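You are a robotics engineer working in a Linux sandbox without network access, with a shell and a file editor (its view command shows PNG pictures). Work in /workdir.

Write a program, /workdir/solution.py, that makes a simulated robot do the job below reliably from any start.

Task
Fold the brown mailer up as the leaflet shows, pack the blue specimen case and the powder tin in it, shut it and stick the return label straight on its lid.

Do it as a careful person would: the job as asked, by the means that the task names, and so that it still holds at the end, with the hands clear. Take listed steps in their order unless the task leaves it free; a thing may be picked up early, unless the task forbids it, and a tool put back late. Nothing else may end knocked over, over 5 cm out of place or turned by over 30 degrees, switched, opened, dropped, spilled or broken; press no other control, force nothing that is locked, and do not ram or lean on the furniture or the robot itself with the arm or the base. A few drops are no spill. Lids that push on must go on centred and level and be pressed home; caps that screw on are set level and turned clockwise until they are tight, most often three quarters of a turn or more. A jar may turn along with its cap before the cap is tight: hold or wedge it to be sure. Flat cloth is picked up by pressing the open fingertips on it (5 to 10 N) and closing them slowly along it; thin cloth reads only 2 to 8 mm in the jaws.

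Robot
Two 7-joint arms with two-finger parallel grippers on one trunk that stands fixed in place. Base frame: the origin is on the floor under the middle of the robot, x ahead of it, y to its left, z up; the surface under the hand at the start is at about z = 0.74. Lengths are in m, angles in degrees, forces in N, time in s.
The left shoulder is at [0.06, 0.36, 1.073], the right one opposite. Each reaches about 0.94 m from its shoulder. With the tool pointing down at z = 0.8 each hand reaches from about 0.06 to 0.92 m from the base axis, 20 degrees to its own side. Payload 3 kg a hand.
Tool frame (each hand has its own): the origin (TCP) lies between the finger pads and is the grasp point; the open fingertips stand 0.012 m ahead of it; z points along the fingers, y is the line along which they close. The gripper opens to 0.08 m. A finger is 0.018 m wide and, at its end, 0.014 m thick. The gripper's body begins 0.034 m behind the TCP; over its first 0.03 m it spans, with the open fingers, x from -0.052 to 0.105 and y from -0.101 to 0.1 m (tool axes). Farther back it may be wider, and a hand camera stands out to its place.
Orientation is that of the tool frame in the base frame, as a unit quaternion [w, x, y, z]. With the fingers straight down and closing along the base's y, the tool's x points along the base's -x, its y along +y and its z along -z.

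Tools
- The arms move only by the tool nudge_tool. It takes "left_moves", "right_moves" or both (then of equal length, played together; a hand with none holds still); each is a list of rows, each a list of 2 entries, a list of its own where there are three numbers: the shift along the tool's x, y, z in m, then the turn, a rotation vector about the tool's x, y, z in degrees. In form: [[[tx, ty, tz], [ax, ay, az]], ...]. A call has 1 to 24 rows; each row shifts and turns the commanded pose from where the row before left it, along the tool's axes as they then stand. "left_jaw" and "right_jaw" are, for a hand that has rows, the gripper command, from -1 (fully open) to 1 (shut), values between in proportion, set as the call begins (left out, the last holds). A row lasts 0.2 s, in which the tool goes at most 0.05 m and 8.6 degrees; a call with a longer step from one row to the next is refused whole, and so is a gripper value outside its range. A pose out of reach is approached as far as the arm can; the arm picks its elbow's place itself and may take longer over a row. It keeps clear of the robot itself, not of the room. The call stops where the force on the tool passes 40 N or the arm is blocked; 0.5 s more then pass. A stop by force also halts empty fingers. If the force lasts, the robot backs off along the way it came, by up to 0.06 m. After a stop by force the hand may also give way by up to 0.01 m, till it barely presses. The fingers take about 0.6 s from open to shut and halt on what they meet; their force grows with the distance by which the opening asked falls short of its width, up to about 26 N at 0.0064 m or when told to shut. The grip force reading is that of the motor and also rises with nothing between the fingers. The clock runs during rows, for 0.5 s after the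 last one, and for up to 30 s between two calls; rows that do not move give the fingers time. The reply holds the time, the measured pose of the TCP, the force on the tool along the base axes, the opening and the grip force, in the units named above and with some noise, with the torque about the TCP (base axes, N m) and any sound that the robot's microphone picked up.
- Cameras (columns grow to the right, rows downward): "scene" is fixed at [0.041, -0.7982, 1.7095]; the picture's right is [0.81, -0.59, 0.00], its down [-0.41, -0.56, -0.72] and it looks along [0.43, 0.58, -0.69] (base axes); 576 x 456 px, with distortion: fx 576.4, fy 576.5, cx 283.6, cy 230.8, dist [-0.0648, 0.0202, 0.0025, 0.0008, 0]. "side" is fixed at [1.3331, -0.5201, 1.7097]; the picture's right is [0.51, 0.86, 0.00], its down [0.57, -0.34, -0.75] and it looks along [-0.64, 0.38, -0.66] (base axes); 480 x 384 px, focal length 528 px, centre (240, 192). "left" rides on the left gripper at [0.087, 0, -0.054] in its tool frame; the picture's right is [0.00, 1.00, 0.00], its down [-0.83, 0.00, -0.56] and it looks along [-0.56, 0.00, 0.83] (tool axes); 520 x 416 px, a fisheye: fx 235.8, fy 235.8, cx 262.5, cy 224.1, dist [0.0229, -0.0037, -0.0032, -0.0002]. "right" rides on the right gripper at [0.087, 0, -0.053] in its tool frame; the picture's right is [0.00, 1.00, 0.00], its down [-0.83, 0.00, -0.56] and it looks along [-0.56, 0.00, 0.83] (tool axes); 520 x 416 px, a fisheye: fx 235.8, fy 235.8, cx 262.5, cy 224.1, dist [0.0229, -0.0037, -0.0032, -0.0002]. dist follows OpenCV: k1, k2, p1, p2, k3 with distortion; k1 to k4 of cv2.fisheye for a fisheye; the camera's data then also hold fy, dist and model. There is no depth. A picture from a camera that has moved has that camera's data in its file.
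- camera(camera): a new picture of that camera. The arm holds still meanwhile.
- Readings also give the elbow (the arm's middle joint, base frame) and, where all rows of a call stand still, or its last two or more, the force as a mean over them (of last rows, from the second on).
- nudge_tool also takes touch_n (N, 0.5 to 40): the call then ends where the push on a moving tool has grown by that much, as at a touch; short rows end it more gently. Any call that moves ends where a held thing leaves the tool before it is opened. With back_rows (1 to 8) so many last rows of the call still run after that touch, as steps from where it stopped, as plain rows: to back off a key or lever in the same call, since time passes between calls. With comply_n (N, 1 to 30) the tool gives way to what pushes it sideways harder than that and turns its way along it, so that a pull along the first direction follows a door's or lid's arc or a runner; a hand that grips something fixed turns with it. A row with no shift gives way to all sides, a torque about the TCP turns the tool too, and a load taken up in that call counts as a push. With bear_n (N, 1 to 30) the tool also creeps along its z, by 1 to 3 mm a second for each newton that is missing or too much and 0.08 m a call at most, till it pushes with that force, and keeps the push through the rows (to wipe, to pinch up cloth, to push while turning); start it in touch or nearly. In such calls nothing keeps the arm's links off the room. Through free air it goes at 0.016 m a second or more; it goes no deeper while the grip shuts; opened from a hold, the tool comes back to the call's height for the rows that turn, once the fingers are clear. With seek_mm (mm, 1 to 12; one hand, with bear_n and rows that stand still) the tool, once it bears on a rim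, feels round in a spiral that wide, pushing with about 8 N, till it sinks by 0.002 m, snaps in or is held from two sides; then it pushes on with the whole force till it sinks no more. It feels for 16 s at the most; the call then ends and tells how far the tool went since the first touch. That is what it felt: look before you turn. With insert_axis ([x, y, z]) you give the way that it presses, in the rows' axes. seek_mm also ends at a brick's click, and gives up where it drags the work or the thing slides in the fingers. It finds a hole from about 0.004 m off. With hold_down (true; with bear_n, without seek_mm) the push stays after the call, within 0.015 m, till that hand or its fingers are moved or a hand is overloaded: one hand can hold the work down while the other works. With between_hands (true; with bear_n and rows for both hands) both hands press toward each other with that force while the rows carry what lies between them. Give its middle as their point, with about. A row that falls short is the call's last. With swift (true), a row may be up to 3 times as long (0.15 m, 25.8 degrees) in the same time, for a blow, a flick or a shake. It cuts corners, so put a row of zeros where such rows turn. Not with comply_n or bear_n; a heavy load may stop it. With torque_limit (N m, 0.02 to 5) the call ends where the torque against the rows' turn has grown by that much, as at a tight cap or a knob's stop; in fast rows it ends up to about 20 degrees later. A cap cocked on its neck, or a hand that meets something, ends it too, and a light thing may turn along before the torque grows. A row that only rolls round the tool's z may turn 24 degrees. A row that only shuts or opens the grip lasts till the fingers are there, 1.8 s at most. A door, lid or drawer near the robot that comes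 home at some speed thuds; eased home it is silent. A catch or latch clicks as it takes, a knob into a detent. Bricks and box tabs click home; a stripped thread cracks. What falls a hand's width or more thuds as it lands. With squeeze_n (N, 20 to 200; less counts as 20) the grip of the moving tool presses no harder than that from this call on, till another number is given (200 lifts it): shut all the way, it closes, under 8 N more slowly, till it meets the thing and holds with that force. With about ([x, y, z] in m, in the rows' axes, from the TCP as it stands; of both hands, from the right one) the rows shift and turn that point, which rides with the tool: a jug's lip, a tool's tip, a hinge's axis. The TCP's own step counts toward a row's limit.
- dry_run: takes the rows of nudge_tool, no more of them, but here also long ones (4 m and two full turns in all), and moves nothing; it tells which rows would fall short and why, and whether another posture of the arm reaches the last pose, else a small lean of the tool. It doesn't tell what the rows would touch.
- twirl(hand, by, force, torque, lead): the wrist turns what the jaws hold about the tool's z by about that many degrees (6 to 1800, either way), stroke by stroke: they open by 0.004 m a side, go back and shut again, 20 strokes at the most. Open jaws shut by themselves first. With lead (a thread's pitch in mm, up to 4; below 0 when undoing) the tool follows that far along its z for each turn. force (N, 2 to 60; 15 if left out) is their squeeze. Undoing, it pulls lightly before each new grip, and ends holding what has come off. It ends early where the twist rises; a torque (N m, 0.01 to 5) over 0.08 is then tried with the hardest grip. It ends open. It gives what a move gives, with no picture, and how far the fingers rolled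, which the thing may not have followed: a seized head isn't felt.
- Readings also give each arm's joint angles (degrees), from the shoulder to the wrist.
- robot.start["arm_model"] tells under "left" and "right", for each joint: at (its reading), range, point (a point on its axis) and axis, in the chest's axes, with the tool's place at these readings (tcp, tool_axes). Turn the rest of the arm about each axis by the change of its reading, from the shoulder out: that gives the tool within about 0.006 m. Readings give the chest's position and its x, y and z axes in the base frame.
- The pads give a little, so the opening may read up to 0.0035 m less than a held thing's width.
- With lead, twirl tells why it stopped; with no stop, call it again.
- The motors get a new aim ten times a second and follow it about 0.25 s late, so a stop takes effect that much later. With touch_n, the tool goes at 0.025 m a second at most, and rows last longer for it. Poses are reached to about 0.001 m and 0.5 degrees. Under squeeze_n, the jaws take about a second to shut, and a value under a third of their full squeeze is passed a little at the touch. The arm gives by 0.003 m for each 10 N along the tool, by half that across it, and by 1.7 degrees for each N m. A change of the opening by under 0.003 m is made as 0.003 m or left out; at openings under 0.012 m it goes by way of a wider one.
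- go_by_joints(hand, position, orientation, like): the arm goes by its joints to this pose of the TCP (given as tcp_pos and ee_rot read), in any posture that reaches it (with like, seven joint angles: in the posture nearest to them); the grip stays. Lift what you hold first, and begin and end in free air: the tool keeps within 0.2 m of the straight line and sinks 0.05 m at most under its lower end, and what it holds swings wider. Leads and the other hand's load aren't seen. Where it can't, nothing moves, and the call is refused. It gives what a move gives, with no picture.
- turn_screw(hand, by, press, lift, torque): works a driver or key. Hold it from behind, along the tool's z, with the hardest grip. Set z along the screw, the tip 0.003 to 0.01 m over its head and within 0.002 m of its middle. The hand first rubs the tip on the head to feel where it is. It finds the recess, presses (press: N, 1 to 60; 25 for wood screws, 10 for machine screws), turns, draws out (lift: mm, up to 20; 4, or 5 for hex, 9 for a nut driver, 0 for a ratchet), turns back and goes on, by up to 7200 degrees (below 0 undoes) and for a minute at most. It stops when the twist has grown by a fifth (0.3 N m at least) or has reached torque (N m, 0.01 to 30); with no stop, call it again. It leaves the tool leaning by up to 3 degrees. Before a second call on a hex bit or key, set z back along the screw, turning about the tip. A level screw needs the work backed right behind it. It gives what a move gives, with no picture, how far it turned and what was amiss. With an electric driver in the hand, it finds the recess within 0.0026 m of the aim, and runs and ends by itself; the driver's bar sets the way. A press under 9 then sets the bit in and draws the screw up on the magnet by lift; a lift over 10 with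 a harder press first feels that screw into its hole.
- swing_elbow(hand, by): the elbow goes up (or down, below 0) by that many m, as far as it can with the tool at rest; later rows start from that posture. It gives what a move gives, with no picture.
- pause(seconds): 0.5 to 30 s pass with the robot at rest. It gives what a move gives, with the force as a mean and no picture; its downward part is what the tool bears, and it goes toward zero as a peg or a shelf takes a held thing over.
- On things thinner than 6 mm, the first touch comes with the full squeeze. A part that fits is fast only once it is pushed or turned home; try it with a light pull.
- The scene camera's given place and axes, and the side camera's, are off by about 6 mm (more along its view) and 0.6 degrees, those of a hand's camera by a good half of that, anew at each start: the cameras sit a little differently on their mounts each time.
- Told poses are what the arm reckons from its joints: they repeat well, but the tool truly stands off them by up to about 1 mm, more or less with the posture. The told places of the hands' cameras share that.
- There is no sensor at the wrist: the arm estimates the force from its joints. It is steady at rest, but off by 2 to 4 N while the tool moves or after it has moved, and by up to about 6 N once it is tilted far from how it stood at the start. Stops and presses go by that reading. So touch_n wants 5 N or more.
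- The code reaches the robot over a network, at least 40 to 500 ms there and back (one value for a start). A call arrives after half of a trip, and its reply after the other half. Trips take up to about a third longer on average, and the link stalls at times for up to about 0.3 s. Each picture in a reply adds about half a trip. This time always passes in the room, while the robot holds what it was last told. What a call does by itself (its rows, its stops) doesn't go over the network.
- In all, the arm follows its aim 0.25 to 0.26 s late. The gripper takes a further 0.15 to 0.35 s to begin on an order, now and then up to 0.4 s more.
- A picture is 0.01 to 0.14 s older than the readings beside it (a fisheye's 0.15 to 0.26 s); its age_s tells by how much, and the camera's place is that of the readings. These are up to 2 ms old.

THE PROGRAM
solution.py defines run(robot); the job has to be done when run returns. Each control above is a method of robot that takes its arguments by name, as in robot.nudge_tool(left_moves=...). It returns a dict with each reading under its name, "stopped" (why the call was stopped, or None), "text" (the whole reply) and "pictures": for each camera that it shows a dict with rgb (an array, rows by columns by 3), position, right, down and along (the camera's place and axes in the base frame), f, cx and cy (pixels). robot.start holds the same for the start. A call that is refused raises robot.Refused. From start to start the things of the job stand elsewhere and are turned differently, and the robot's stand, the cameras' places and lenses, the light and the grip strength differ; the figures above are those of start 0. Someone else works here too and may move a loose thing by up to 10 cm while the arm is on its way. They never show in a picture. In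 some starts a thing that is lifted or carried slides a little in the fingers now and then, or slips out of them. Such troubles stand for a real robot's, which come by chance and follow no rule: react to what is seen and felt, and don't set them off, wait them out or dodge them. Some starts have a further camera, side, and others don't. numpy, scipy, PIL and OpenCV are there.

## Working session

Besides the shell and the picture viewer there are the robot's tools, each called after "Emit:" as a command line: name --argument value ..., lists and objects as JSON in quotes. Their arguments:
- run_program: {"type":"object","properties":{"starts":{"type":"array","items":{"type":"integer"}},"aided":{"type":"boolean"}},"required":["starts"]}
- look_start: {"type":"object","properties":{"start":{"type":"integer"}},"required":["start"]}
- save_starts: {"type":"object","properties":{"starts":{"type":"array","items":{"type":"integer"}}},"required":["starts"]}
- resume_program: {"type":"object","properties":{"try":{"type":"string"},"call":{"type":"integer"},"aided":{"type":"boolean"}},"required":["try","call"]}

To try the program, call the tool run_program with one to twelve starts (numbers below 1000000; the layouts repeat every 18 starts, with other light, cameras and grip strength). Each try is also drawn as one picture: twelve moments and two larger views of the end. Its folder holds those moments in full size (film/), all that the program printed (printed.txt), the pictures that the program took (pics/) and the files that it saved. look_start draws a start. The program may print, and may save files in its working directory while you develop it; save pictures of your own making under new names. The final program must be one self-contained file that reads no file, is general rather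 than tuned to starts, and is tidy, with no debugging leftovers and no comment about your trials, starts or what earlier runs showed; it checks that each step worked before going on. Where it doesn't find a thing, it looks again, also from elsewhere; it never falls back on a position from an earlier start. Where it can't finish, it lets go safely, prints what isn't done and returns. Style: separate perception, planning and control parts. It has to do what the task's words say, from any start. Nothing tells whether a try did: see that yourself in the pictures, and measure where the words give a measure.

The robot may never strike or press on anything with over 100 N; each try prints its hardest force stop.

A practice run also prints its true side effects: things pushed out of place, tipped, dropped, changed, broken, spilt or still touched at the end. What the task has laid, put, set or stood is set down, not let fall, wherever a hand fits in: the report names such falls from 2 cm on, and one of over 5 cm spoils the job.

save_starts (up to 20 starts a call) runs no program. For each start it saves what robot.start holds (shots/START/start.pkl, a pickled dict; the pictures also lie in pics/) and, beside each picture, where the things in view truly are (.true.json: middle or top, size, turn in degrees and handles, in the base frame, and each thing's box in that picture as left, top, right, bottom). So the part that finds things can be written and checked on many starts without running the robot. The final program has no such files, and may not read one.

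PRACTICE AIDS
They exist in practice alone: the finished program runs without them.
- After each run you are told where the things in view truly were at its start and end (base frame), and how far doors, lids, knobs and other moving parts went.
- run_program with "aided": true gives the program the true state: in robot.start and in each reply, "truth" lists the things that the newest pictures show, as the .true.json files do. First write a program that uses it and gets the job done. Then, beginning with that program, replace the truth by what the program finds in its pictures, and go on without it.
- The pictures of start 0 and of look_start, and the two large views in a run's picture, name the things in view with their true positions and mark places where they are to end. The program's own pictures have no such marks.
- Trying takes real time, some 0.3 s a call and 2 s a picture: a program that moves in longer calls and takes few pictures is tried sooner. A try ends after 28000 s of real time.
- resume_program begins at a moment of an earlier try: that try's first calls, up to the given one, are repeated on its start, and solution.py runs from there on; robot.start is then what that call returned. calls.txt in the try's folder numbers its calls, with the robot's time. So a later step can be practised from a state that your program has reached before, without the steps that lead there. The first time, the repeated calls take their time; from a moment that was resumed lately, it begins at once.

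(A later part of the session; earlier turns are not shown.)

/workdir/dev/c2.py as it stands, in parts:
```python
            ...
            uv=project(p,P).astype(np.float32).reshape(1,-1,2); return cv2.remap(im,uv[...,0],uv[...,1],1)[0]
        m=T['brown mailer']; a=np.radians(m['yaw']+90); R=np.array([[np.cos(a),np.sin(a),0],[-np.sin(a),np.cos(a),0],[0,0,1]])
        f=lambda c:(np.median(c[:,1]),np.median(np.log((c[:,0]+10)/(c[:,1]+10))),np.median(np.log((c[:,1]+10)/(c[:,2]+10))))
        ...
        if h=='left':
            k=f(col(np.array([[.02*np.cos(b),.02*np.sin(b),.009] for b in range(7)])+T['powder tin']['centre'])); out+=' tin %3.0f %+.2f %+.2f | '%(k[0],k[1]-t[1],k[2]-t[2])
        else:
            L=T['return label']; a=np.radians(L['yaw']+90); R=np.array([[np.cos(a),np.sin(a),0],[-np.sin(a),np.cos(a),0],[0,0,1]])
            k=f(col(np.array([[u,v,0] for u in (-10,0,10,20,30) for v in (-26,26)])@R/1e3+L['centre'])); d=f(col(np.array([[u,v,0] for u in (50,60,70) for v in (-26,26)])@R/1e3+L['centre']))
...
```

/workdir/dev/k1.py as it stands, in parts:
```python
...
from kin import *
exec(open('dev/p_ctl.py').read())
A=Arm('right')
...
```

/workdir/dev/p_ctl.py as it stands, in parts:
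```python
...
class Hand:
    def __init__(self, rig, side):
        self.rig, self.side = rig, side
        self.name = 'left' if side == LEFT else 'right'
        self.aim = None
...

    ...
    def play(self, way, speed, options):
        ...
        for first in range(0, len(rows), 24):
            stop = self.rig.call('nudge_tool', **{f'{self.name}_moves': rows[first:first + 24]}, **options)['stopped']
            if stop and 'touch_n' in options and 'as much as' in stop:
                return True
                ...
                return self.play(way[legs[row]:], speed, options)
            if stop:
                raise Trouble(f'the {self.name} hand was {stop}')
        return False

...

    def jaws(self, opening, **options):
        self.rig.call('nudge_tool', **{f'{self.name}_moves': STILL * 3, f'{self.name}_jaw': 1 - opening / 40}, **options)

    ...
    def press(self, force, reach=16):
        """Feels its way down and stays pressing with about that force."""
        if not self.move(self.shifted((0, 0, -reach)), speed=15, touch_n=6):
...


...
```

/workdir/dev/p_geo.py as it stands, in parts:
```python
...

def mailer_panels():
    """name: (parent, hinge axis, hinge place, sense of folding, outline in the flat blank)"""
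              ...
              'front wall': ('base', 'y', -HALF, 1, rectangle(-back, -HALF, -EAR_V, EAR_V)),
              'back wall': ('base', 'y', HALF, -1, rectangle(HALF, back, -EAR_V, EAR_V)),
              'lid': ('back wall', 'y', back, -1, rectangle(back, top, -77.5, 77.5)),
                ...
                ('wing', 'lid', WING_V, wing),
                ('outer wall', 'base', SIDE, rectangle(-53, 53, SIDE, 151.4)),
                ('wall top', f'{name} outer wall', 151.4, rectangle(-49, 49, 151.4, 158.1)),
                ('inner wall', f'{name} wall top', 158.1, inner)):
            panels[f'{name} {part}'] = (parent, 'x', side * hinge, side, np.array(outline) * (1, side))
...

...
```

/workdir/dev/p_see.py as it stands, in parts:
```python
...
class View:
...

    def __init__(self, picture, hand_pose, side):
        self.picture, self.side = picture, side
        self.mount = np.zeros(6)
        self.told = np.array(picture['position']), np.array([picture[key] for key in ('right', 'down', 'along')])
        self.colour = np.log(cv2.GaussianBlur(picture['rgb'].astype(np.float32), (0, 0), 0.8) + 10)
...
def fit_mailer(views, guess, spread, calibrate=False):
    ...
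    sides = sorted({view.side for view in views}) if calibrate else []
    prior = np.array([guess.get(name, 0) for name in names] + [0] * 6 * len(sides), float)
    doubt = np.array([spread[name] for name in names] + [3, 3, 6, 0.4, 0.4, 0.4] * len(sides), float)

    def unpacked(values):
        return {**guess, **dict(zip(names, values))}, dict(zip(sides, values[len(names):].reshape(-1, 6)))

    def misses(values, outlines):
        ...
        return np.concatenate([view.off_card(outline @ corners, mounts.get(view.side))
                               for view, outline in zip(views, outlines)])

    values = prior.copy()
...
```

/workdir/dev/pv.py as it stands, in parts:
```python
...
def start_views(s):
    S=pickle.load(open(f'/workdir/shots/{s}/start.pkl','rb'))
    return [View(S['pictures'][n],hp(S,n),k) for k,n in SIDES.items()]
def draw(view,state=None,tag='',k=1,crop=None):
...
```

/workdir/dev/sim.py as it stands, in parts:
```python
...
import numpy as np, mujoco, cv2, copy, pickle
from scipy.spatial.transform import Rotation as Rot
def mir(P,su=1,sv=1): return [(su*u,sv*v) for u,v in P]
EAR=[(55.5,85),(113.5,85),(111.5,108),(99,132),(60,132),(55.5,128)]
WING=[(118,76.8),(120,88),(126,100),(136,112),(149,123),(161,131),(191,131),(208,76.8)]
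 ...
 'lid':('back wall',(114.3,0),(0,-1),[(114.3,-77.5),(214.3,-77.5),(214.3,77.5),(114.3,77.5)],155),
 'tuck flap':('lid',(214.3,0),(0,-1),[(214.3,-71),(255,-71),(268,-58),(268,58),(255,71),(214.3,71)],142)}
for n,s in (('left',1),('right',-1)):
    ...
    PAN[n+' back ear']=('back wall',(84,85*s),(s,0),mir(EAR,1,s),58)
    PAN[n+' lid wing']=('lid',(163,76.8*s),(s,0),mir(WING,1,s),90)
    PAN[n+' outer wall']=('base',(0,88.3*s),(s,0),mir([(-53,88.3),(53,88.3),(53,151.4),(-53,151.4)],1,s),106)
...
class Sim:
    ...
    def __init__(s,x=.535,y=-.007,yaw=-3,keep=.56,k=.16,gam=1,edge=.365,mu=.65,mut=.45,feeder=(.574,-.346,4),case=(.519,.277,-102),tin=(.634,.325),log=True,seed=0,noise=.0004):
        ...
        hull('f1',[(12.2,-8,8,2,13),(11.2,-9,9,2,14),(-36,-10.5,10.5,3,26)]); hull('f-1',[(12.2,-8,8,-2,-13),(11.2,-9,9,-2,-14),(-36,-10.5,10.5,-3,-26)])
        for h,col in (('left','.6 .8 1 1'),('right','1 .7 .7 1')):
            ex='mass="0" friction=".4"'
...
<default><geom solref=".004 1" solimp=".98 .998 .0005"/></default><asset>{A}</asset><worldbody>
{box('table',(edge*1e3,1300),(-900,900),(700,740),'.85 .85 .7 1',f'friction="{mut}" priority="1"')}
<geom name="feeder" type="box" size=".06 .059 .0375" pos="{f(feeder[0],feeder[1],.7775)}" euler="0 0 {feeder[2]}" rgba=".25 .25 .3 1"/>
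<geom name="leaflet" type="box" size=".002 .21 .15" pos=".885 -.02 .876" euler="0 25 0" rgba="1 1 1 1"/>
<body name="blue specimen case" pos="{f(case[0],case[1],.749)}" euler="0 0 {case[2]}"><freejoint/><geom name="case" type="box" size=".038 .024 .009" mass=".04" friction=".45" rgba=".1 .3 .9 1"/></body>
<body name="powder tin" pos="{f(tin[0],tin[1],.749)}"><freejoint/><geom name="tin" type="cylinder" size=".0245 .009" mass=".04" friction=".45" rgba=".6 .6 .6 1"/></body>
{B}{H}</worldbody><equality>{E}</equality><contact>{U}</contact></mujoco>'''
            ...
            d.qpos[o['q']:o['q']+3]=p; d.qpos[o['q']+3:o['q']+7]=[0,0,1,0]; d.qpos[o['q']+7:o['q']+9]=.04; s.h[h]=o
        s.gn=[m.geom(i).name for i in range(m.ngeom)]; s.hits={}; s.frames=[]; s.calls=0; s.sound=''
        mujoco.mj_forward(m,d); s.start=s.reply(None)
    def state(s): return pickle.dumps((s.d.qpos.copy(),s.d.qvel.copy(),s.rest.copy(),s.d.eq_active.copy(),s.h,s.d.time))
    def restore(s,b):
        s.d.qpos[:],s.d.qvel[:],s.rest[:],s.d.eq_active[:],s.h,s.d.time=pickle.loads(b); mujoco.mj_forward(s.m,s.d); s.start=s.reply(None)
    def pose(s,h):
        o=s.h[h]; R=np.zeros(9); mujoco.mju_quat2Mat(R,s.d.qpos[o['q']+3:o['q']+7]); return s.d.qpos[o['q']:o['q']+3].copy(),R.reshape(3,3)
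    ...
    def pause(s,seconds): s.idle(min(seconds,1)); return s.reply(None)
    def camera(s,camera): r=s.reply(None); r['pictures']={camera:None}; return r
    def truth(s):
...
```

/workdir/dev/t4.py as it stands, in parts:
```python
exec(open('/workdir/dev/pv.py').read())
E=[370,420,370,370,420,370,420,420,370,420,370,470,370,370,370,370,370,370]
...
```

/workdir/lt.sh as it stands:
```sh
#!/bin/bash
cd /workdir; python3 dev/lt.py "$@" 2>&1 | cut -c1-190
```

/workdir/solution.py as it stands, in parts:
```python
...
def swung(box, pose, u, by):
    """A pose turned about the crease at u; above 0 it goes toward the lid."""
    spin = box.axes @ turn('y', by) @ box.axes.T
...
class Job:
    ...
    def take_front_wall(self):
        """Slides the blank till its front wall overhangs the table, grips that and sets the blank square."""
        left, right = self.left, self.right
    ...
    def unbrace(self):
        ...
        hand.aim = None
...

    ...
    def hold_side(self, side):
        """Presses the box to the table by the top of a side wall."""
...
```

```bash
cd /workdir; python3 - <<'E'
s=open('dev/p_see.py').read()
s=s.replace('''    def __init__(self, picture, hand_pose, side):
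        self.picture, self.side = picture, side
        self.mount = np.zeros(6)
''','''    def __init__(self, picture, hand_pose, side, mount):
        self.picture, self.side, self.mount = picture, side, mount
''')
s=s.replace('''    prior = np.array([guess.get(name, 0) for name in names] + [0] * 6 * len(sides), float)
    doubt = np.array([spread[name] for name in names] + [3, 3, 6, 0.4, 0.4, 0.4] * len(sides), float)
''','''    prior = np.array([guess.get(name, 0) for name in names] + [0] * 6 * len(sides) + [0], float)
    doubt = np.array([spread[name] for name in names] + [3, 3, 6, 0.4, 0.4, 0.4] * len(sides) + [0.3], float)
''').replace("values[len(names):].reshape","values[len(names):-1].reshape").replace('''                               for view, outline in zip(views, outlines)])
''','''                               for view, outline in zip(views, outlines)]) - values[-1]
''')
s+='''

def find_thing(views, name, around, reach):
    """The frame of the case, the tin or the label within `reach` (along x, y) of a place; None if it doesn't show."""
    outline, height, yaws = THINGS[name]
    plane = Frame(*around, z=height)
    score, u, v, yaw = find_outline(views, outline, plane, *[(-r, r) for r in reach], yaws, 2)
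    fine = np.arange(-3, 4) + yaw if len(yaws) > 1 else yaws
    _, u, v, yaw = find_outline(views, outline, plane, (u - 4, u + 4), (v - 4, v + 4), fine)
    return Frame(around[0] + u, around[1] + v, yaw) if score > 0.6 else None
'''
open('dev/p_see.py','w').write(s)
g=open('dev/p_geo.py').read()
g=g.replace('''def mailer_panels():''','''# name: (outline of the top, its height, the turns it may lie at)
THINGS = {'case': (rectangle(-38, 38, -24, 24), 18, range(-44, 136, 4)),
          'tin': ([(24 * cos(a), 24 * sin(a)) for a in range(0, 360, 15)], 18, [0]),
          'label': (rectangle(-40, 40, -30, 30), 75.5, range(-60, 61, 4))}


def mailer_panels():''')
open('dev/p_geo.py','w').write(g)
p=open('dev/pv.py').read().replace("hp(S,n),k)","hp(S,n),k,np.zeros(6))"); open('dev/pv.py','w').write(p)
c=open('dev/p_ctl.py').read()
c=c.replace("self.name = 'left' if side == LEFT else 'right'","self.name = SIDES[side]\n        self.mount = np.zeros(6)")
c=c.replace('''    def jaws(self''','''    def view(self):
        self.rig.wait(0.5)
        picture = self.rig.call('camera', camera=self.name)['pictures'][self.name]
        return View(picture, self.pose, self.side, self.mount)

    def jaws(self''')
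open('dev/p_ctl.py','w').write(c)
E
cat > dev/p_job.py <<'E'


def swung(box, pose, u, by):
    """A pose turned about the crease at u; above 0 it goes toward the lid."""
    spin = box.axes @ turn('y', by) @ box.axes.T
    hinge = box.point(u, 0, MID)
    return hinge + spin @ (pose[0] - hinge), spin @ pose[1]


def carried(pose, old, new, share=1.0):
    """A pose that rides with a frame for this share of the way from old to new."""
    frame = Frame(*[a + share * (b - a) for a, b in ((old.x, new.x), (old.y, new.y), (old.yaw, new.yaw))])
    return frame.points(old.local(pose[0])), frame.axes @ old.axes.T @ pose[1]


def home(site, side, axes=None):
    return site.pose(-10, 245 * side, 210, attitude(0, 0, -90 * side) if axes is None else axes)


def choose_site(edge, case, tin, label):
    """The place at the table's edge that is midway between the feeder and the things to be packed."""
    y = (label.moved(-16, 60).y + min(case.y - 42, tin.y + 40)) / 2 + 5
    return edge.moved(50, y)


class Job:
    def __init__(self, robot):
        self.rig = Rig(robot)
        self.left, self.right = self.rig.hand[LEFT], self.rig.hand[RIGHT]
        self.state, self.things, self.site = {}, {}, None

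    @property
    def box(self):
        return Frame(self.state['x'], self.state['y'], self.state['yaw'])

    def expect(self, box=None, **folds):
        self.state.update({name.replace('_', ' '): angle for name, angle in folds.items()})
        if box:
            self.state.update(x=box.x, y=box.y, yaw=box.yaw)

    def survey(self):
        start = self.rig.robot.start['pictures']
        views = [View(start[hand.name], hand.pose, hand.side, hand.mount) for hand in (self.left, self.right)]
        guess = search_blank(views)
        middle = Frame(**guess).moved(50, 0, -guess['yaw'])
        self.left.move(home(middle.moved(-80, 70), LEFT, DOWN))
        for hand in (self.right, self.left):
            for yaw in (45, -135, -90):
                axes = attitude(0, 0, yaw * hand.side)
                hand.move(middle.pose(0, 0, 235, axes, (-15, 0, TIP)))
                views.append(hand.view())
            hand.move(home(middle.moved(-80, 70 * hand.side), hand.side))
            views.append(hand.view())
        self.state, mounts, agreement = fit_mailer(views, guess, {'x': 20, 'y': 20, 'yaw': 5}, calibrate=True)
        for side, mount in mounts.items():
            self.rig.hand[side].mount[:] = mount
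        self.seen('survey', views, guess, agreement)
        self.edge = find_table_edge(views)
        for name, side in (('case', LEFT), ('tin', LEFT), ('label', RIGHT)):
            self.things[name] = find_thing([view for view in views if view.side == side][::4], name,
                                           (self.edge.x + 210, middle.y + 350 * side), (170, 200))
        self.site = choose_site(self.edge, **self.things)
        self.mark('survey')

    def locate(self, side):
        hand = self.rig.hand[side]
        stand = self.box.moved(0, 0, -self.box.yaw)
        hand.move(stand.pose(25, 110 * side, 240, attitude(0, 10 * side, -90 * side)), opening=80, unload=True)
        views = [hand.view()]
        spread = {**{name: 10 for name in PANELS if self.state.get(name)}, 'x': 15, 'y': 15, 'yaw': 6}
        guess = self.state
        self.state, _, agreement = fit_mailer(views, guess, spread)
        self.seen('locate', views, guess, agreement)
        return self.box

    def go_home(self, side, axes=None):
        self.rig.hand[side].move(home(self.site, side, axes), unload=True)

    def take_front_wall(self):
        """Slides the blank till its front wall overhangs the table, grips that and sets the blank square."""
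        left, right, site = self.left, self.right, self.site
        right.move(home(site.moved(0, -50), RIGHT))
        for _ in range(6):
            box = self.locate(LEFT)
            u, v, _ = site.local(box.point(-88, -55))
            if abs(u + 91) < 10 and abs(v + 55) < 25 and abs(box.yaw - site.yaw) < 10:
                break
            axes = attitude(0, 0, -60)
            left.move(box.pose(50, 0, 60, axes))
            left.move(box.pose(50, 0, 12, axes), speed=100)
            left.press(12)
            way = [carried(left.start, box, site.moved(-3, 0), share) for share in np.linspace(0, 1.15, 8)[1:]]
            left.move(*way, speed=60, bear_n=20)
            self.expect(box.moved(0, 0) if False else site)
            left.move(left.raised(120), unload=True); self.mark('drag')
        axes = attitude(0, 0, -90)
        left.move(box.pose(150, 0, 60, axes))
        left.move(box.pose(150, 0, 12, axes), speed=100)
        left.press(12)
        axes = attitude(-55, 0, 90)
        at = lambda u, z: box.pose(-HALF - 45 * cos(35) + u, -55, MID + 45 * sin(35) + z, axes, (0, 0, 0))
        right.move(box.pose(-150, -55, 110, attitude(0, 0, 90)), at(-40, 30), opening=80)
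        right.move(at(-30, -10), at(0, -5), at(0, 0), speed=100)
        right.grip(); self.mark('grip')
        left.move(left.raised(120), unload=True)
        right.move(*[carried(right.start, box, site, share) for share in np.linspace(0, 1, 4)[1:]], speed=100)
        self.expect(site, front_wall=35); self.mark('placed')

    def back_wall(self):
        left, right = self.left, self.right
        box = self.locate(LEFT)
        hold = attitude(20, 0, -179)
        left.move(box.pose(178, 82, 80, hold), opening=60)
        left.move(box.pose(178, 82, 12, hold, (9, 0, TIP)), speed=100)
        left.press(20); self.mark('hold')
        held = right.start

        def way(first, last):
            return [swung(box, swung(box, (held[0] + box.axes[:, 0] * 0.005 * min(1, a / 60), held[1]), -HALF, min(0, 60 - a)),
                          HALF, a) for a in sweep(first, last, 6)]
        right.move(*way(0, 130), speed=100)
        right.move(*way(130, 142), speed=25); self.rig.wait(2); self.mark('143')
        right.move(*way(142, 80), speed=100); self.mark('80')
        left.move(left.backed(50), box.pose(150, 240, 170, attitude(0, 0, -135)), home(box.moved(40, 40), LEFT), unload=True)
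        right.move(*way(80, 0), speed=100); self.mark('0')
        self.expect(back_wall=70, lid=1)

    def front_wall(self):
        left, right = self.left, self.right
        box = self.locate(LEFT)
        hold = attitude(0, 0, -90)
        left.move(box.pose(0, 190, 200, hold), box.pose(0, 190, 50, hold), opening=60)
        left.move(box.pose(0, 190, 11, hold), speed=100)
        left.press(25); self.mark('hold')
        held = right.start
        right.move(*[swung(box, held, -HALF, a) for a in sweep(0, 53)], speed=100); self.mark('88')
        right.jaws(80)
        right.move(right.shifted((-20, 0, 70)), box.pose(-125, -35, 90), box.pose(-125, -35, 24), unload=True)
        right.jaws(0); self.mark('behind')
        way = [box.pose(-HALF - 48 * cos(a) - 2 * sin(a), -35, MID + 48 * sin(a) - 2 * cos(a), DOWN, (-9, 0, TIP)) for a in sweep(35, 141, 6)]
        right.move(*way[:-4], speed=100)
        right.move(*way[-4:], speed=20); self.rig.wait(2); self.mark('143')
        right.move(*way[-6:5:-2], box.pose(-100, -35, 45), box.pose(-110, -35, 120), speed=120)
        right.move(home(box, RIGHT))
        left.move(left.raised(120), home(box, LEFT), unload=True)
        self.expect(front_wall=77); self.mark('free')

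    def hold_front(self, side, lean=35, v=60, z=53, tilt=0):
        box = self.locate(side)
        hand = self.rig.hand[side]
        axes = attitude(-tilt, lean * side, -90 * side)
        grip = box.pose(-HALF - z * sin(tilt), v * side, z, axes, (0, 0, 0))
        above = grip[0] + box.axes @ (-.010, 0, .045), axes
        hand.move(box.pose(-70, 120 * side, 225, axes), (above[0] + (0, 0, .05), axes), above, opening=50)
        hand.move(grip, speed=100)
        hand.grip()
        hand.move(hand.shifted((0, 0, -3)), speed=20); self.mark('holding')
        self.expect(front_wall=90)

    def ears(self, side):
        box = self.box
        hand = self.rig.hand[side]
        axes = attitude(0, 45 * side, 90 * side)

        def at(end, fold, z, radius=38, gap=0):
            off = 1.5 + gap
            u = end * (HALF + (4 if end > 0 else 2) - radius * sin(fold) + off * cos(fold))
            v = side * (EAR_V + radius * cos(fold) + off * sin(fold))
            edge = 40 + 12 * (np.clip((fold - 70) / 40, 0, 1) if end > 0 else np.clip((110 - fold) / 40, 0, 1))
            return box.pose(u, v, z, axes, (9, -side * edge, TIP))
        hand.move(home(box, side, axes), box.pose(-120, 190 * side, 130, axes), at(-1, 0, 50, 38, 25), opening=80, unload=True)
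        way = lambda first, last: [at(-1, a, 35 + max(0, a - 90) * .3) for a in sweep(first, last, 10)]
        hand.move(at(-1, 0, 35, 38, 10), *way(0, 150), speed=100); self.rig.wait(2); self.mark('150')
        hand.move(*way(150, 90), box.pose(-30, 170 * side, 50, axes), at(1, 0, 21, 70, 20), at(1, 0, 21, 38, 20), speed=150)
        hand.move(*[at(1, a, 21) for a in sweep(0, 110, 10)], speed=100); self.mark('110')
        hand.move(at(1, 90, 21), hand.shifted((0, 60 * side, 10)), hand.shifted((-20, 100 * side, 70)), speed=150); self.mark('ears')

    def tuck(self, side, top=155, wall=65, lean=25):
        box = self.box
        hand = self.rig.hand[side]

        def at(fold, z=26, gap=0):
            off = 1.5 + gap
            return box.pose(wall - 38 * sin(fold) + off * cos(fold), side * (EAR_V + 38 * cos(fold) + off * sin(fold)), z,
                            attitude(-lean, 0, 0), (9 * np.clip((90 - fold) / 25, -1, 1), -side * 56, TIP))
        hand.move(at(60, 100, 20), at(60, 60, 20), opening=80); self.mark('by')
        hand.move(at(60, gap=20), *[at(a) for a in sweep(60, top, 10)], speed=100); self.rig.wait(2); self.mark('top')
        hand.move(*[at(a) for a in sweep(top, 90, 15)], at(85, gap=15), at(85, 100, 25), speed=150); self.mark('tucked')
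        hand.move(box.pose(0, 230 * side, 170, attitude(-lean, 0, 0)), home(box, side))
        self.expect(**{f'{SIDES[side]} front ear': 86, f'{SIDES[side]} back ear': 88})

    def let_go(self, side):
        hand = self.rig.hand[side]
        hand.jaws(40)
        hand.move(hand.raised(120), hand.shifted((-20, 160 * side, 90)), home(self.box, side), unload=True)
        self.expect(front_wall=80)

    def lift_side(self, side, lean):
        box = self.box
        hand, holder = self.rig.hand[side], self.rig.hand[-side]
        axes = attitude(0, 45 * side, 90 * side)
        at = lambda v, z: box.pose(-36, v * side, z, axes, (9, -side * 47, TIP))
        held = holder.start
        hand.move(home(box, side, axes), at(236, 110), at(236, 60), opening=80)
        holder.move(*[swung(box, held, HALF, a) for a in (6, 12, 18, 24)], speed=100)
        hand.move(at(236, 18), at(202, 18), at(196, 45), speed=120); self.mark('under')
        holder.move(*[swung(box, held, HALF, a) for a in (18, 12, 6, 0)], swung(box, held, -HALF, -lean), speed=80)
        arc = lambda radius, first, last: [at(SIDE + radius * cos(a) + 1.5 * sin(a), radius * sin(a)) for a in sweep(first, last, 10)]
        hand.move(*arc(112, 25, 50), *arc(106, 55, 68), speed=100); self.mark('68')
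        hand.move(*arc(85, 66, 66), *arc(52, 64, 64), speed=100); self.mark('low')
        hand.move(*arc(52, 66, 89), speed=70); self.rig.wait(1.5); self.mark('up')
        hand.move(at(140, 40), at(200, 70), at(220, 130), home(box, side, axes), speed=150); self.mark('back')
        self.expect(**{f'{SIDES[side]} outer wall': 48, f'{SIDES[side]} wall top': 5, f'{SIDES[side]} inner wall': 5})

    def brace(self, roll=0.5):
        hand = self.left
        box = self.locate(LEFT)
        axes = attitude(roll, 88, 90)
        at = lambda u, v, z: box.pose(u, v, z, axes, (-9.2, 0, TIP))
        lean = 90 - self.state['back wall']
        corner = lambda lean: np.array([HALF + 60 * sin(lean) - 23 * cos(lean), 0, MID + 60 * cos(lean) + 23 * sin(lean)])
        u = corner(lean)[0] - 31
        hand.move(home(box, LEFT), home(box, LEFT, axes), at(0, 190, 110), at(u, 130, 71), at(u, 80, 71), opening=45); self.mark('near')
        hand.move(at(u, 80, 58), speed=15, touch_n=6); self.mark('touch')
        hand.loaded = True
        down = (hand.pose[1].T @ (0, 0, -1)).tolist()
        way = [hand.shifted(box.axes @ (corner(a) - corner(lean))) for a in np.linspace(lean, 0, 15)]
        self.rig.call('nudge_tool', left_moves=STILL * 3 + hand.rows(way, 100)[0] + STILL * 3, bear_n=14, insert_axis=down); self.mark('drag')
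        self.rig.call('nudge_tool', left_moves=STILL * 9, bear_n=22, insert_axis=down); self.mark('press')

    def roll_side(self, side):
        box = self.box
        hand = self.rig.hand[side]
        at = lambda v, z, lean, opening: box.pose(-12, v * side, z, attitude(0, lean * side), (0, side * opening / 2, TIP))
        hand.move(home(box, side, attitude(0, 45 * side)), at(255, 110, 45, 55), at(250, 45, 45, 55), opening=55)
        hand.move(at(130, 48, 45, 55), speed=100); self.mark('half')
        hand.move(at(90, 48, 45, 55), speed=60); self.mark('over')
        before = 55
        for v, z, lean, opening in ((90.5, 42, 30, 55), (90.5, 34, 15, 42), (90.5, 28, 6, 28), (90.5, 24, 0, 22)):
            hand.move(at(v, z, lean, opening), opening=before, speed=40)
            before = opening
        self.mark('22')
        for _ in range(5):
            hand.move(at(90, 27, 0, 10), opening=0, speed=6); self.mark('pinch')
            if hand.width < 9.9:
                hand.bear(30); self.mark('bear')
                hand.jaws(20)
                hand.bear(30); self.mark('palm')
                if box.local(hand.tip)[2] < 21:
                    break
            hand.jaws(30)
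            hand.move(at(90, 24, 0, 10), speed=40); self.mark('again')
        else:
            raise Trouble(f'the {hand.name} wall did not lock')
        hand.move(hand.raised(130), box.pose(-15, 220 * side, 160), home(box, side), unload=True); self.mark('rolled')
        self.expect(back_wall=90, **{f'{hand.name} {part}': 90 for part in ('outer wall', 'wall top', 'inner wall')})

    def unbrace(self):
        hand = self.left
        hand.aim = None
        hand.move(hand.shifted((0, 0, 14)), hand.shifted((0, 70, 25)), hand.shifted((0, 110, 70)), unload=True, speed=120); self.mark('unbraced')
        hand.move(home(self.box, LEFT, attitude(0, 88, 90)), home(self.box, LEFT))
        self.expect(front_wall=88)

    def find(self, name, side):
        hand = self.rig.hand[side]
        thing = self.things[name]
        hand.move(Frame(thing.x, thing.y).pose(0, 0, 130 + THINGS[name][1], DOWN, (-15, 0, TIP)), opening=80)
        views = [hand.view()]
        self.things[name] = find_thing(views, name, (thing.x, thing.y), (120, 120))
        self.seen(name, views, None, 0)
        return self.things[name]

    def pack(self, name, v):
        hand = self.left
        box = self.locate(LEFT)
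        hand.move(home(box, LEFT))
        item = self.find(name, LEFT)
        off = 9 if name == 'case' else 0
        hand.move(item.pose(-off, 0, 100), item.pose(-off, 0, 32))
        hand.move(item.pose(-off, 0, 9), speed=25, touch_n=8)
        hand.grip(); self.mark('picked')
        hand.move(item.pose(-off, 0, 35), box.pose(-20, 240, 40), box.pose(-20, 215, 85), box.pose(-15, v, 85), box.pose(-7, v, 60), unload=True, speed=150)
        hand.move(box.pose(-7, v, 22), speed=50); self.mark('in')
        hand.jaws(hand.width + 5)
        hand.move(box.pose(-7, v, 100), box.pose(-25, v, 130), box.pose(-25, 230, 160), home(box, LEFT), speed=150); self.mark('packed')

    def hold_side(self, side):
        """Presses the box to the table by the top of a side wall."""
        hand = self.rig.hand[side]
        box = self.box
        axes = attitude(0, 86 * side, 90 * side)
        at = lambda v, z: box.pose(-7, v * side, z, axes, (-9, 0, TIP))
        hand.move(home(box, side), home(box, side, axes), at(200, 130), at(130, 80), at(83, 76), opening=50, unload=True)
        hand.press(16); self.mark('pressing')

    def wing(self, side):
        hand = self.rig.hand[side]
        box = self.box
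        axes = attitude(0, 72 * side, 90 * side)

        def at(fold, radius=42, gap=0):
            off = 1.5 + gap
            edge = 39 - 14 * np.clip((fold - 75) / 30, 0, 1)
            return box.pose(HALF - radius * sin(fold) + off * cos(fold), side * (76.8 + radius * cos(fold) + off * sin(fold)), 120,
                            axes, (0, side * edge, TIP))
        hand.move(home(box, side, axes), box.pose(100, 170 * side, 150, axes), opening=50, unload=True)
        hand.move(at(0, gap=15), *[at(a) for a in sweep(0, 140, 10)], speed=100); self.mark('140')
        hand.move(box.pose(HALF - 1.5, side * 46, 120, axes), speed=50)
        hand.grip(); self.rig.wait(2); self.mark('pinched')
        self.expect(**{f'{hand.name} wing': 100})

    def leave(self, side):
        hand = self.rig.hand[side]
        if hand.width < 20:
            hand.move(hand.shifted((-26, 0, 0)), opening=80, speed=45)
        else:
            hand.move(hand.shifted((0, 0, 12)), speed=100)
        hand.move(hand.shifted((0, 50 * side, 5)), hand.shifted((0, 110 * side, 50)), home(self.box, side, attitude(0, 72 * side, 90 * side)), unload=True); self.mark('left')

    def flap(self, top=130):
        hand = self.left
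        box = self.box

        def at(fold, radius=38, gap=0):
            off = 1.5 + gap
            return box.pose(HALF - radius * sin(fold) + off * cos(fold), 76, 164.3 + radius * cos(fold) + off * sin(fold),
                            DOWN, (9 * np.clip((90 - fold) / 15, -1, 1), 0, TIP))
        hand.move(home(box, LEFT, DOWN), box.pose(40, 170, 250), at(0, 85, 15), opening=80, unload=True)
        hand.move(at(0, 38, 12), *[at(a) for a in sweep(0, top, 10)], speed=100); self.rig.wait(2); self.mark('flap')
        hand.move(*[at(a, gap=4) for a in sweep(top, 70, 15)], box.pose(0, 76, 240), box.pose(40, 190, 240), speed=150); self.mark('flap')
        self.expect(flap=71)

    def shut(self, opening=44):
        hand = self.right
        box = self.box

        def at(lid, flap, lean, lift=0):
            """The pose in which one fingertip lies on the lid and the other on the flap, at these angles."""
            along = lambda a: np.array([-sin(a), cos(a)])
            across = np.array([-cos(lean), sin(lean)])
            corner = np.array([HALF, 64.3]) + 100 * along(lid)
            on_lid, on_flap = corner + 1.5 * along(lid - 90), corner + 1.5 * along(lid + flap - 90)
            a, b = np.linalg.solve(np.column_stack([along(lid), along(lid + flap)]), opening * across + on_lid - on_flap)
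            u, z = on_lid - a * along(lid) + opening / 2 * across + lift * along(-lean)
            return box.pose(u, -10, z, attitude(lean, 0, 90))
        keys = np.array([(0, 62, 40), (20, 72, 24), (35, 92, 6), (45, 112, -8), (58, 116, -16), (68, 112, -20)])
        way = lambda a, b: [at(*key) for key in np.linspace(a, b, 4)[1:]]
        hand.move(home(box, RIGHT), box.pose(40, -150, 245, attitude(20, 0, 90)), at(*keys[0], 70), at(*keys[0], 25), opening=opening, unload=True)
        for a, b in zip(keys, keys[1:]):
            hand.move(*way(a, b), speed=50); self.mark('%d/%d' % tuple(b[:2]))
        top = lambda lid, lean: box.pose(HALF - 62 * sin(lid) + 1.5 * cos(lid), -10, 64.3 + 62 * cos(lid) + 1.5 * sin(lid), attitude(lean, 0, 90), (0, -opening / 2, TIP))
        hand.move(top(72, -5), top(80, 0), top(86, 0), speed=40); self.mark('86')
        hand.move(top(90, 0), speed=10)
        hand.bear(12); self.mark('90')
        hand.move(hand.raised(150), home(box, RIGHT), unload=True); self.mark('shut')
        self.expect(lid=91, flap=88)

    def take_label(self):
        hand = self.right
        feeder = self.things['label']
        bearing = math.degrees(math.atan2(feeder.y + 360, feeder.x - 60))
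        self.label_axes = axes = attitude(-55, 0, 90) @ turn('y', np.clip(feeder.yaw - bearing + 24, 0, 42))
        label = self.find('label', RIGHT)
        at = lambda u, z: label.pose(u, 0, z, axes, (-9, 0, TIP))
        hand.move(self.box.pose(-10, -120, 190, attitude(0, 0, 90)), self.box.pose(-20, -90, 170, axes), at(-80, 130), at(-55, 85), opening=36)
        hand.move(at(-21, 78), speed=60)
        hand.jaws(0); self.mark('grip')
        hand.move(at(-10, 100), at(8, 135), speed=25)
        hand.move(at(0, 160), speed=50); self.mark('peeled')

    def stick_label(self):
        left, right = self.left, self.right
        box = self.locate(LEFT)
        at = lambda u, z: box.pose(u, 0, z, self.label_axes, (-9, 0, TIP))
        axes = attitude(35, 0, -179)
        left.move(box.pose(120, 120, 200, attitude(20, 0, -150)), box.pose(110, 0, 130, axes))
        right.move(at(3.7, 160), at(3.7, 130), speed=120)
        self.seen('held', [left.view()], None, 0)
        right.move(*[at(41.5 - 63 * cos(a), 65 + 63 * sin(a)) for a in sweep(53, 14)], speed=30); self.mark('laid')
        self.seen('laid', [left.view()], None, 0)
        left.move(box.pose(50, 0, 100, axes), box.pose(24, 0, 76, axes, (9, 0, TIP)), opening=14, speed=100)
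        left.press(10); self.mark('pressed')
        right.jaws(12)
        right.move(right.shifted((-15, 0, 3)), right.shifted((-45, 0, 13)), speed=30); self.mark('back')
        left.move(left.shifted((0, 0, 20)), box.pose(110, 60, 150, axes), home(box, LEFT), unload=True)
        right.move(box.pose(-70, 0, 130, self.label_axes), box.pose(-20, 0, 130, attitude(0, 0, 90)))

    def rub_label(self):
        hand, box = self.right, self.box
        axes = attitude(0, 0, 90)
        hand.move(box.pose(0, 0, 75, axes), opening=0)
        for u in (0, 14, 27, -13, -26):
            for v in (0, -22, -11, 11, 22):
                hand.move(box.pose(u, v, 69, axes), speed=100, unload=True)
                hand.press(9)
                hand.move(hand.shifted((0, 0, 6)), speed=100, unload=True)
        hand.move(hand.raised(150), home(box, RIGHT)); self.mark('rubbed')
        self.locate(RIGHT)
        hand.move(home(box, RIGHT))
E
sed -i 's/self.expect(box.moved(0, 0) if False else site)/self.expect(site)/' dev/p_job.py
cat > dev/aid.py <<'E'


import pickle as _pk, time as _time
def _names(T):
    return {t['name'].replace('brown mailer ','').replace('lid wing','wing').replace('tuck flap','flap'):t for t in T}
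def _tstate(T):
    T=_names(T); S={k:t['now'] for k,t in T.items() if 'now' in t}
    m=T.get('brown mailer'); l=T.get('left outer wall'); r=T.get('right outer wall')
    if m: S.update(x=m['centre'][0]*1e3,y=m['centre'][1]*1e3,yaw=m['yaw']+90,tilt=m['tilt'])
    if l and r:
        d=np.array(l['pivot'])-r['pivot']; c=(np.array(l['pivot'])+r['pivot'])*500; S.update(yaw=np.degrees(np.arctan2(-d[0],d[1])),x=(c[0]*2+S.get('x',c[0]))/3,y=(c[1]*2+S.get('y',c[1]))/3)
    return S,T
_short=lambda k:''.join(w[0] for w in k.split())
def _mark(self,tag,**kw):
    r=self.rig.robot
    if type(r).__name__=='Sim':
        r.report(tag)
        for k in VIEWS: r.shot(tag,**{**k,**kw})
    else:
        L=self.rig.last; S,T=_tstate(L.get('truth',[]))
        print('%-8s t%.0f c%d'%(tag,L['clock'],_N[0]),'%.0f %.0f %.1f'%tuple(S.get(k,0) for k in ('x','y','yaw')),'tilt',S.get('tilt'),' '.join('%s=%.0f'%(_short(k),a) for k,a in S.items() if k in PANELS and abs(a)>2.5),'F',*[np.round(h.force).astype(int) for h in (self.left,self.right)],'w %.1f %.1f'%(self.left.width,self.right.width),'z %.1f %.1f'%tuple(ROOM.local(h.tip)[2] for h in (self.left,self.right)),*['%s %s %s %s'%(k[-5:],np.round(self.box.local(T[k]['centre'])),T[k]['yaw'],T[k]['tilt']) for k in ('return label','blue specimen case','powder tin') if k in T and abs(self.box.local(T[k]['centre'])[1])<130])
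_K=[0]; _N=[0]
def _seen(self,tag,views,guess,q):
    S,T=_tstate(self.rig.last.get('truth',[])); _K[0]+=1
    if type(self.rig.robot).__name__!='Sim':
        _pk.dump(dict(tag=tag,views=[(v.picture,v.pose,v.side,v.mount.copy()) for v in views],guess=guess,state=dict(self.state),truth=S,things=T,site=self.site and (self.site.x,self.site.y)),open('look%02d.pkl'%_K[0],'wb'))
    if guess is not None:
        print(' SEEN %d %s q=%.2f'%(_K[0],tag,q),'err %.1f %.1f %.1f'%tuple(self.state[k]-S.get(k,self.state[k]) for k in ('x','y','yaw')),' '.join('%s=%.0f/%.0f'%(_short(k),a,S.get(k,-99)) for k,a in self.state.items() if k in PANELS))
        if tag=='survey': print('  mounts',[np.round(h.mount,1).tolist() for h in (self.left,self.right)])
    elif tag in self.things and self.things[tag]:
        t=[t for k,t in T.items() if k.endswith(tag)]; f=self.things[tag]
        if t: print(' SEEN %d %s err %.1f %.1f yaw %.0f/%.0f'%(_K[0],tag,f.x-t[0]['centre'][0]*1e3,f.y-t[0]['centre'][1]*1e3,f.yaw,t[0]['yaw']))
VIEWS=[]
Job.mark=_mark; Job.seen=_seen
_vi=View.__init__
def _vi2(self,picture,pose,*a): _vi(self,picture,pose,*a); self.pose=pose
View.__init__=_vi2
_call=Rig.call
def _call2(self,tool,**k):
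    _N[0]+=1; r=_call(self,tool,**k)
    for l in r['text'].split('\n'):
        if l.strip() and not l.startswith(('left_','right_','left joints','right joints','taken','clock','chest','stopped','picture','Picture')): print('   *',tool[:5],l[:170])
    if r['stopped'] and 'as much as' not in r['stopped']: print('   STOP',r['stopped'][:170])
    return r
Rig.call=_call2
ALL="survey;take_front_wall;back_wall;front_wall;hold_front(-1);ears(1);tuck(1);let_go(-1);hold_front(1);ears(-1);tuck(-1);lift_side(-1,8);let_go(1);hold_front(-1,0,35,50,2);brace;let_go(-1);roll_side(-1);unbrace;hold_front(-1,35,60,53,2);lift_side(1,0);roll_side(1);let_go(-1);pack('case',29);pack('tin',-29);locate(1);hold_side(1);wing(-1);leave(1);flap;wing(1);leave(1);locate(1);hold_side(1);leave(-1);shut;leave(1);take_label;stick_label;rub_label".split(';')
def _steps(txt):
    out=[]
    for s in txt.split(';'):
        if re.fullmatch(r'\d*:\d*',s): a,b=s.split(':'); out+=list(enumerate(ALL))[int(a or 0):int(b or 99)]
        else: out.append((-1,s))
    return out
def _dump(j):
    f=lambda a:a and (round(a.x,1),round(a.y,1),round(float(a.yaw),1))
    return repr(dict(state={k:round(float(v),1) for k,v in j.state.items()},things={k:f(v) for k,v in j.things.items()},site=f(j.site),edge=f(j.edge),mounts=[np.round(h.mount,2).tolist() for h in (j.left,j.right)],loaded=[h.loaded for h in (j.left,j.right)],n=_N[0])).replace('np.float64','').replace('np.int64','')
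def _undump(j,D):
    j.state=D['state']; j.things={k:Frame(*v) for k,v in D['things'].items()}; j.site=Frame(*D['site']); j.edge=Frame(*D['edge']); _N[0]=D['n']
    for h,m,l in zip((j.left,j.right),D['mounts'],D['loaded']): h.mount[:]=m; h.loaded=l
E
echo > dev/exp.py
cat > b.sh <<'EOF'
#!/bin/bash
# b.sh 'a:b;step' [RUN STEP] : aided build; with RUN STEP the job state after that step of that run is restored (prints the call to resume from)
cd /workdir
D=None
if [ -n "$2" ]; then D=$(grep "^$3 " runs/$2*/states.txt | tail -1 | cut -d' ' -f2-); echo "$D" | grep -o "'n': [0-9]*"; fi
(cat dev/p_geo.py dev/p_see.py dev/p_ctl.py dev/p_job.py dev/aid.py dev/exp.py; cat <<EOT


def run(robot):
    j=Job(robot); D=$D
    if D: _undump(j,D)
    try:
        for i,s in _steps("""$1"""):
            print('==',i,s)
            if '=' in s and '(' not in s.split('=')[0]: exec(s)
            else: eval('j.'+s+('' if '(' in s else '()'))
            open('states.txt','a').write('%d %s\n'%(i,_dump(j)))
    except Trouble as e:
        j.mark('trouble'); print('TROUBLE',e,j.rig.last['left_joint angles'],j.rig.last['right_joint angles'])
EOT
) > solution.py
EOF
python3 - <<'E'
s=open('/workdir/dev/sim.py').read()
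s=s.replace("from scipy.spatial.transform import Rotation as Rot","from scipy.spatial.transform import Rotation as Rot\nfrom kin import Arm,S as S0\nimport geo")
s=s.replace('''<geom name="feeder" type="box" size=".06 .059 .0375" pos="{f(feeder[0],feeder[1],.7775)}" euler="0 0 {feeder[2]}" rgba=".25 .25 .3 1"/>
<geom name="leaflet" type="box" size=".002 .21 .15" pos=".885 -.02 .876"''','''<geom name="feeder" type="box" size=".059 .06 .0375" pos="{f(feeder[0],feeder[1],.7775)}" euler="0 0 {feeder[2]}" rgba=".25 .25 .3 1"/>
<geom name="label" type="box" size=".04 .03 .0003" pos="{f(feeder[0]-.043*np.cos(np.radians(feeder[2])),feeder[1]-.043*np.sin(np.radians(feeder[2])),.8155)}" euler="0 0 {feeder[2]}" rgba="1 1 1 1" contype="0" conaffinity="0"/>
<geom name="leaflet" type="box" size=".002 .21 .15" pos="{edge+.52} {y} .876"''')
s=s.replace("(700,740),'.85 .85 .7 1'","(700,740),'.8 .79 .68 1'").replace('rgba=".6 .6 .6 1"','rgba=".5 .5 .52 1"')
s=s.replace("('left','.6 .8 1 1'),('right','1 .7 .7 1')","('left','.6 .8 1 1'),('right','.7 .8 .7 1')")
s=s.replace("        mujoco.mj_forward(m,d); s.start=s.reply(None)\n","""        s.arm={h:Arm(h) for h in s.h}; s.near={}
        for h in s.h: s.h[h]['j']=s.arm[h].at.copy()
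        mujoco.mj_forward(m,d); s.start=s.reply(None); s.start['pictures']={h:s.picture(h) for h in s.h}
    def picture(s,h):
        p,R=s.pose(h); c=dict(S0['pictures'][h]); c.update(position=p+R@(.087,0,-.054),right=R[:,1],down=R@(-.827,0,-.562),along=R@(-.562,0,.827))
        jj,ii=np.meshgrid(np.arange(520),np.arange(416)); true=dict(c,position=p+R@(.089,-.002,-.050))
        D=geo.rays(true,np.c_[jj.ravel(),ii.ravel()]); o=true['position']; Z=np.full(len(D),9.); im=np.full((len(D),3),.25)
        if not hasattr(s,'H'): s.hulls()
        for i,(V,T,N) in enumerate(s.H):
            if '#' in s.gn[i] or s.gn[i] in (h+' cam',h+' bracket',h+' link7',h+' link6'): continue
            Q=s.d.geom_xmat[i].reshape(3,3); W=V@Q.T+s.d.geom_xpos[i]-o; N=np.unique(np.round(N,5),axis=0)@Q.T; off=(W@N.T).max(0)
            cc=W.mean(0); r=np.linalg.norm(W-cc,axis=1).max(); L=np.linalg.norm(cc); k=np.nonzero(D@cc>np.sqrt(L*L-r*r))[0] if L>r else np.arange(len(D))
            dn=D[k]@N.T; t=off/np.where(abs(dn)<1e-9,1e-9,dn); t0=np.where(dn<0,t,-9); a=t0.argmax(1); t0=t0.max(1); ok=(t0<np.where(dn>=0,t,9).min(1))&(t0>0)&(t0<Z[k])
            Z[k[ok]]=t0[ok]; im[k[ok]]=s.m.geom_rgba[i,:3]*(.62+.38*(N[a[ok]]@(-.4,-.3,.85)))[:,None]
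        im=cv2.GaussianBlur(im.reshape(416,520,3),(0,0),.8)*255; c['rgb']=(im+s.rng.normal(0,1.5,im.shape)).clip(0,255).astype(np.uint8); return c
    def kin(s):
        for h,o in s.h.items():
            o['j'],e,P=s.arm[h].ik(o['p'],o['R'],o['j'],it=4,null=.06); o['P']=P
            if e>2: o['j'],e,P=s.arm[h].ik(o['p'],o['R'],o['j'],it=25,null=.1)
            if e>2 and e>s.near.get(h+' IK',(0,))[0]: s.near[h+' IK']=(round(e),np.round(o['j']).astype(int).tolist())
        g=lambda n:s.m.geom(n).id
        for h in s.h:
            for a in ('body','block','cam','finger1','finger-1','link7','link6'):
                for b in ('feeder','label','leaflet','case','tin','table'):
                    if 'finger' in a and b=='table': continue
                    dist=mujoco.mj_geomDistance(s.m,s.d,g(h+' '+a),g(b),.012,None) or 1
                    if dist<.012: k=h[0]+a[:6]+'~'+b; s.near[k]=min(s.near.get(k,99),round(dist*1e3))
""")
s=s.replace("            if stop:\n                for h in mv: s.h[h]['p']","            s.kin()\n            if stop:\n                for h in mv: s.h[h]['p']")
s=s.replace("r['pictures']={camera:None}","r['pictures']={camera:s.picture(camera)}")
s=s.replace("        s.hits={}\n    def hulls","        if s.near: print('       NEAR',s.near)\n        s.hits={}; s.near={}\n    def hulls")
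s=s.replace("mujoco.mj_forward(s.m,s.d); s.start=s.reply(None)\n    def pose","mujoco.mj_forward(s.m,s.d); s.start=s.reply(None)\n    def pose")
open('/workdir/dev/sim.py','w').write(s)
E
cat > dev/lt.py <<'E'
"""local test: python3 dev/lt.py LAYOUT FROM|- 'a:b;step' [views] [k=v ...]   (state saved under each step's index)"""
import sys,time,traceback,pickle; sys.path.insert(0,'dev')
from sim import Sim
from c2 import truth
for n in ('p_geo','p_see','p_ctl','p_job','aid','exp'): exec(compile(open('dev/%s.py'%n).read(),n,'exec'))
n=int(sys.argv[1]); T=truth(n); E=[370,420,370,370,420,370,420,420,370,420,370,470,370,370,370,370,370,370][n]; m=T['brown mailer']; L=T['return label']; a=L['yaw']+90; c=T['blue specimen case']
kw=dict(x=m['centre'][0],y=m['centre'][1],yaw=m['yaw']+90,edge=(E-3)/1e3,feeder=(L['centre'][0]+.043*cos(a),L['centre'][1]+.043*sin(a),a),case=(*c['centre'][:2],c['yaw']),tin=T['powder tin']['centre'][:2]); kw.update({a.split('=')[0]:eval(a.split('=')[1]) for a in sys.argv[5:]})
r=Sim(**kw); tag='L%d'%n+''.join(sys.argv[5:])
if len(sys.argv)>4: VIEWS[:]=[dict(az=v[0],el=v[1],size=v[2] if len(v)>2 else .5) for v in eval(sys.argv[4])]
if sys.argv[2]!='-': b,D=pickle.load(open('st/'+tag+'_'+sys.argv[2],'rb')); r.restore(b)
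j=Job(r)
if sys.argv[2]!='-':
    _undump(j,eval(D))
    for h in r.h: H=j.rig.hand[1 if h=='left' else -1]; H.aim=(r.h[h]['p'].copy(),r.h[h]['R'].copy())
try:
    for i,s in _steps(sys.argv[3]):
        print('==',i,s); eval('j.'+s+('' if '(' in s else '()')); pickle.dump((r.state(),_dump(j)),open('st/%s_%d'%(tag,i),'wb'))
except Trouble as e: print('TROUBLE',e); j.mark('trouble')
if r.frames: r.film()
E
sed -i 's/cut -c1-190/cut -c1-210/' lt.sh; time ./lt.sh 1 - 0:4
```

```text
== 0 survey
 SEEN 1 survey q=0.98 err -0.1 0.0 0.0 
  mounts [[-2.1, -3.7, 2.5, -0.0, -0.0, -0.0], [-1.8, -3.7, 2.4, -0.0, 0.0, 0.0]]
survey     t26 [ 0.562 -0.078  0.742] -59.0 tilt 0.1  gap300
== 1 take_front_wall
 SEEN 2 locate q=0.99 err -0.1 -0.1 0.0 
drag       t39 [ 0.469 -0.061  0.742] -82.5 tilt 0.0  gap179
       base~L f 39.2, back wall~L f 27.2
 SEEN 3 locate q=0.99 err -0.5 0.0 -0.1 
drag       t48 [ 0.467 -0.061  0.742] -83.4 tilt 0.0  gap174
       base~L f 13.6, back wall~L f 12.2
 SEEN 4 locate q=0.99 err -0.6 -0.0 -0.1 
drag       t57 [ 0.467 -0.061  0.742] -83.6 tilt 0.0  gap174
       base~L f 13.9, back wall~L f 12.9
 SEEN 5 locate q=1.00 err -0.6 -0.1 -0.1 
drag       t67 [ 0.467 -0.061  0.742] -83.7 tilt 0.1  gap174
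       base~L f 14.2, back wall~L f 13.3
 SEEN 6 locate q=1.00 err -0.7 0.0 -0.1 
grip       t79 [ 0.465 -0.061  0.742] -83.8 tilt 1.0 fw=34 gap109
       back wall~L f 5.4, L f~lid 7.3, front wall~R f 52.0
       NEAR {'right IK': (48, [-53, -83, 129, 162, 3, -33, 11])}
placed     t82 [ 0.463 -0.054  0.742] -89.9 tilt 1.1 fw=34 gap115
       front wall~R f 52.0
       NEAR {'right IK': (48, [-53, -81, 128, 163, 3, -33, 10])}
== 2 back_wall
 SEEN 7 locate q=0.95 err -0.7 -0.4 -0.0 fw=33/34
hold       t90 [ 0.464 -0.054  0.742] -89.9 tilt 0.9 fw=34 gap225
       front wall~R f 52.0, L f~lid 14.4, L f~L lid wing 10.7
143        t98 [ 0.558 -0.054  0.773] -89.8 tilt 144.4 fw=-49 bw=143 gap22
       front wall~R f 52.1, L f~lid 18.4, L f~L lid wing 14.5
80         t101 [ 0.508 -0.054  0.793] -90.0 tilt 81.6 fw=14 bw=82 gap63
       front wall~R f 52.0, L f~lid 15.3, L f~L lid wing 9.6
0          t107 [ 0.464 -0.055  0.742] -90.0 tilt 1.0 fw=34 bw=72 l=-3 gap300
       front wall~R f 52.1
== 3 front_wall
 SEEN 8 locate q=0.95 err -1.0 -0.5 -0.0 fw=33/34 bw=71/73 l=-2/-3
hold       t114 [ 0.464 -0.055  0.743] -90.0 tilt 0.2 fw=35 bw=72 gap164
       front wall~R f 52.0, L f~L inner wall 24.1
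88         t116 [ 0.464 -0.055  0.742] -89.9 tilt 0.1 fw=88 bw=72 gap140
       front wall~R f 52.0, L f~L inner wall 23.0
behind     t122 [ 0.464 -0.055  0.742] -89.9 tilt 0.0 fw=51 bw=72 gap93
       front wall~R f 52.0, L f~L inner wall 22.7
143        t128 [ 0.464 -0.055  0.742] -89.8 tilt 0.0 fw=138 bw=72 gap70
       L f~L inner wall 22.8, front wall~R f 1.3
free       t136 [ 0.464 -0.054  0.742] -89.8 tilt 0.0 fw=78 bw=73 gap300
       front wall~R f 1.2, L f~L inner wall 24.0
real	0m47.971s
user	0m51.944s
sys	0m0.711s
```

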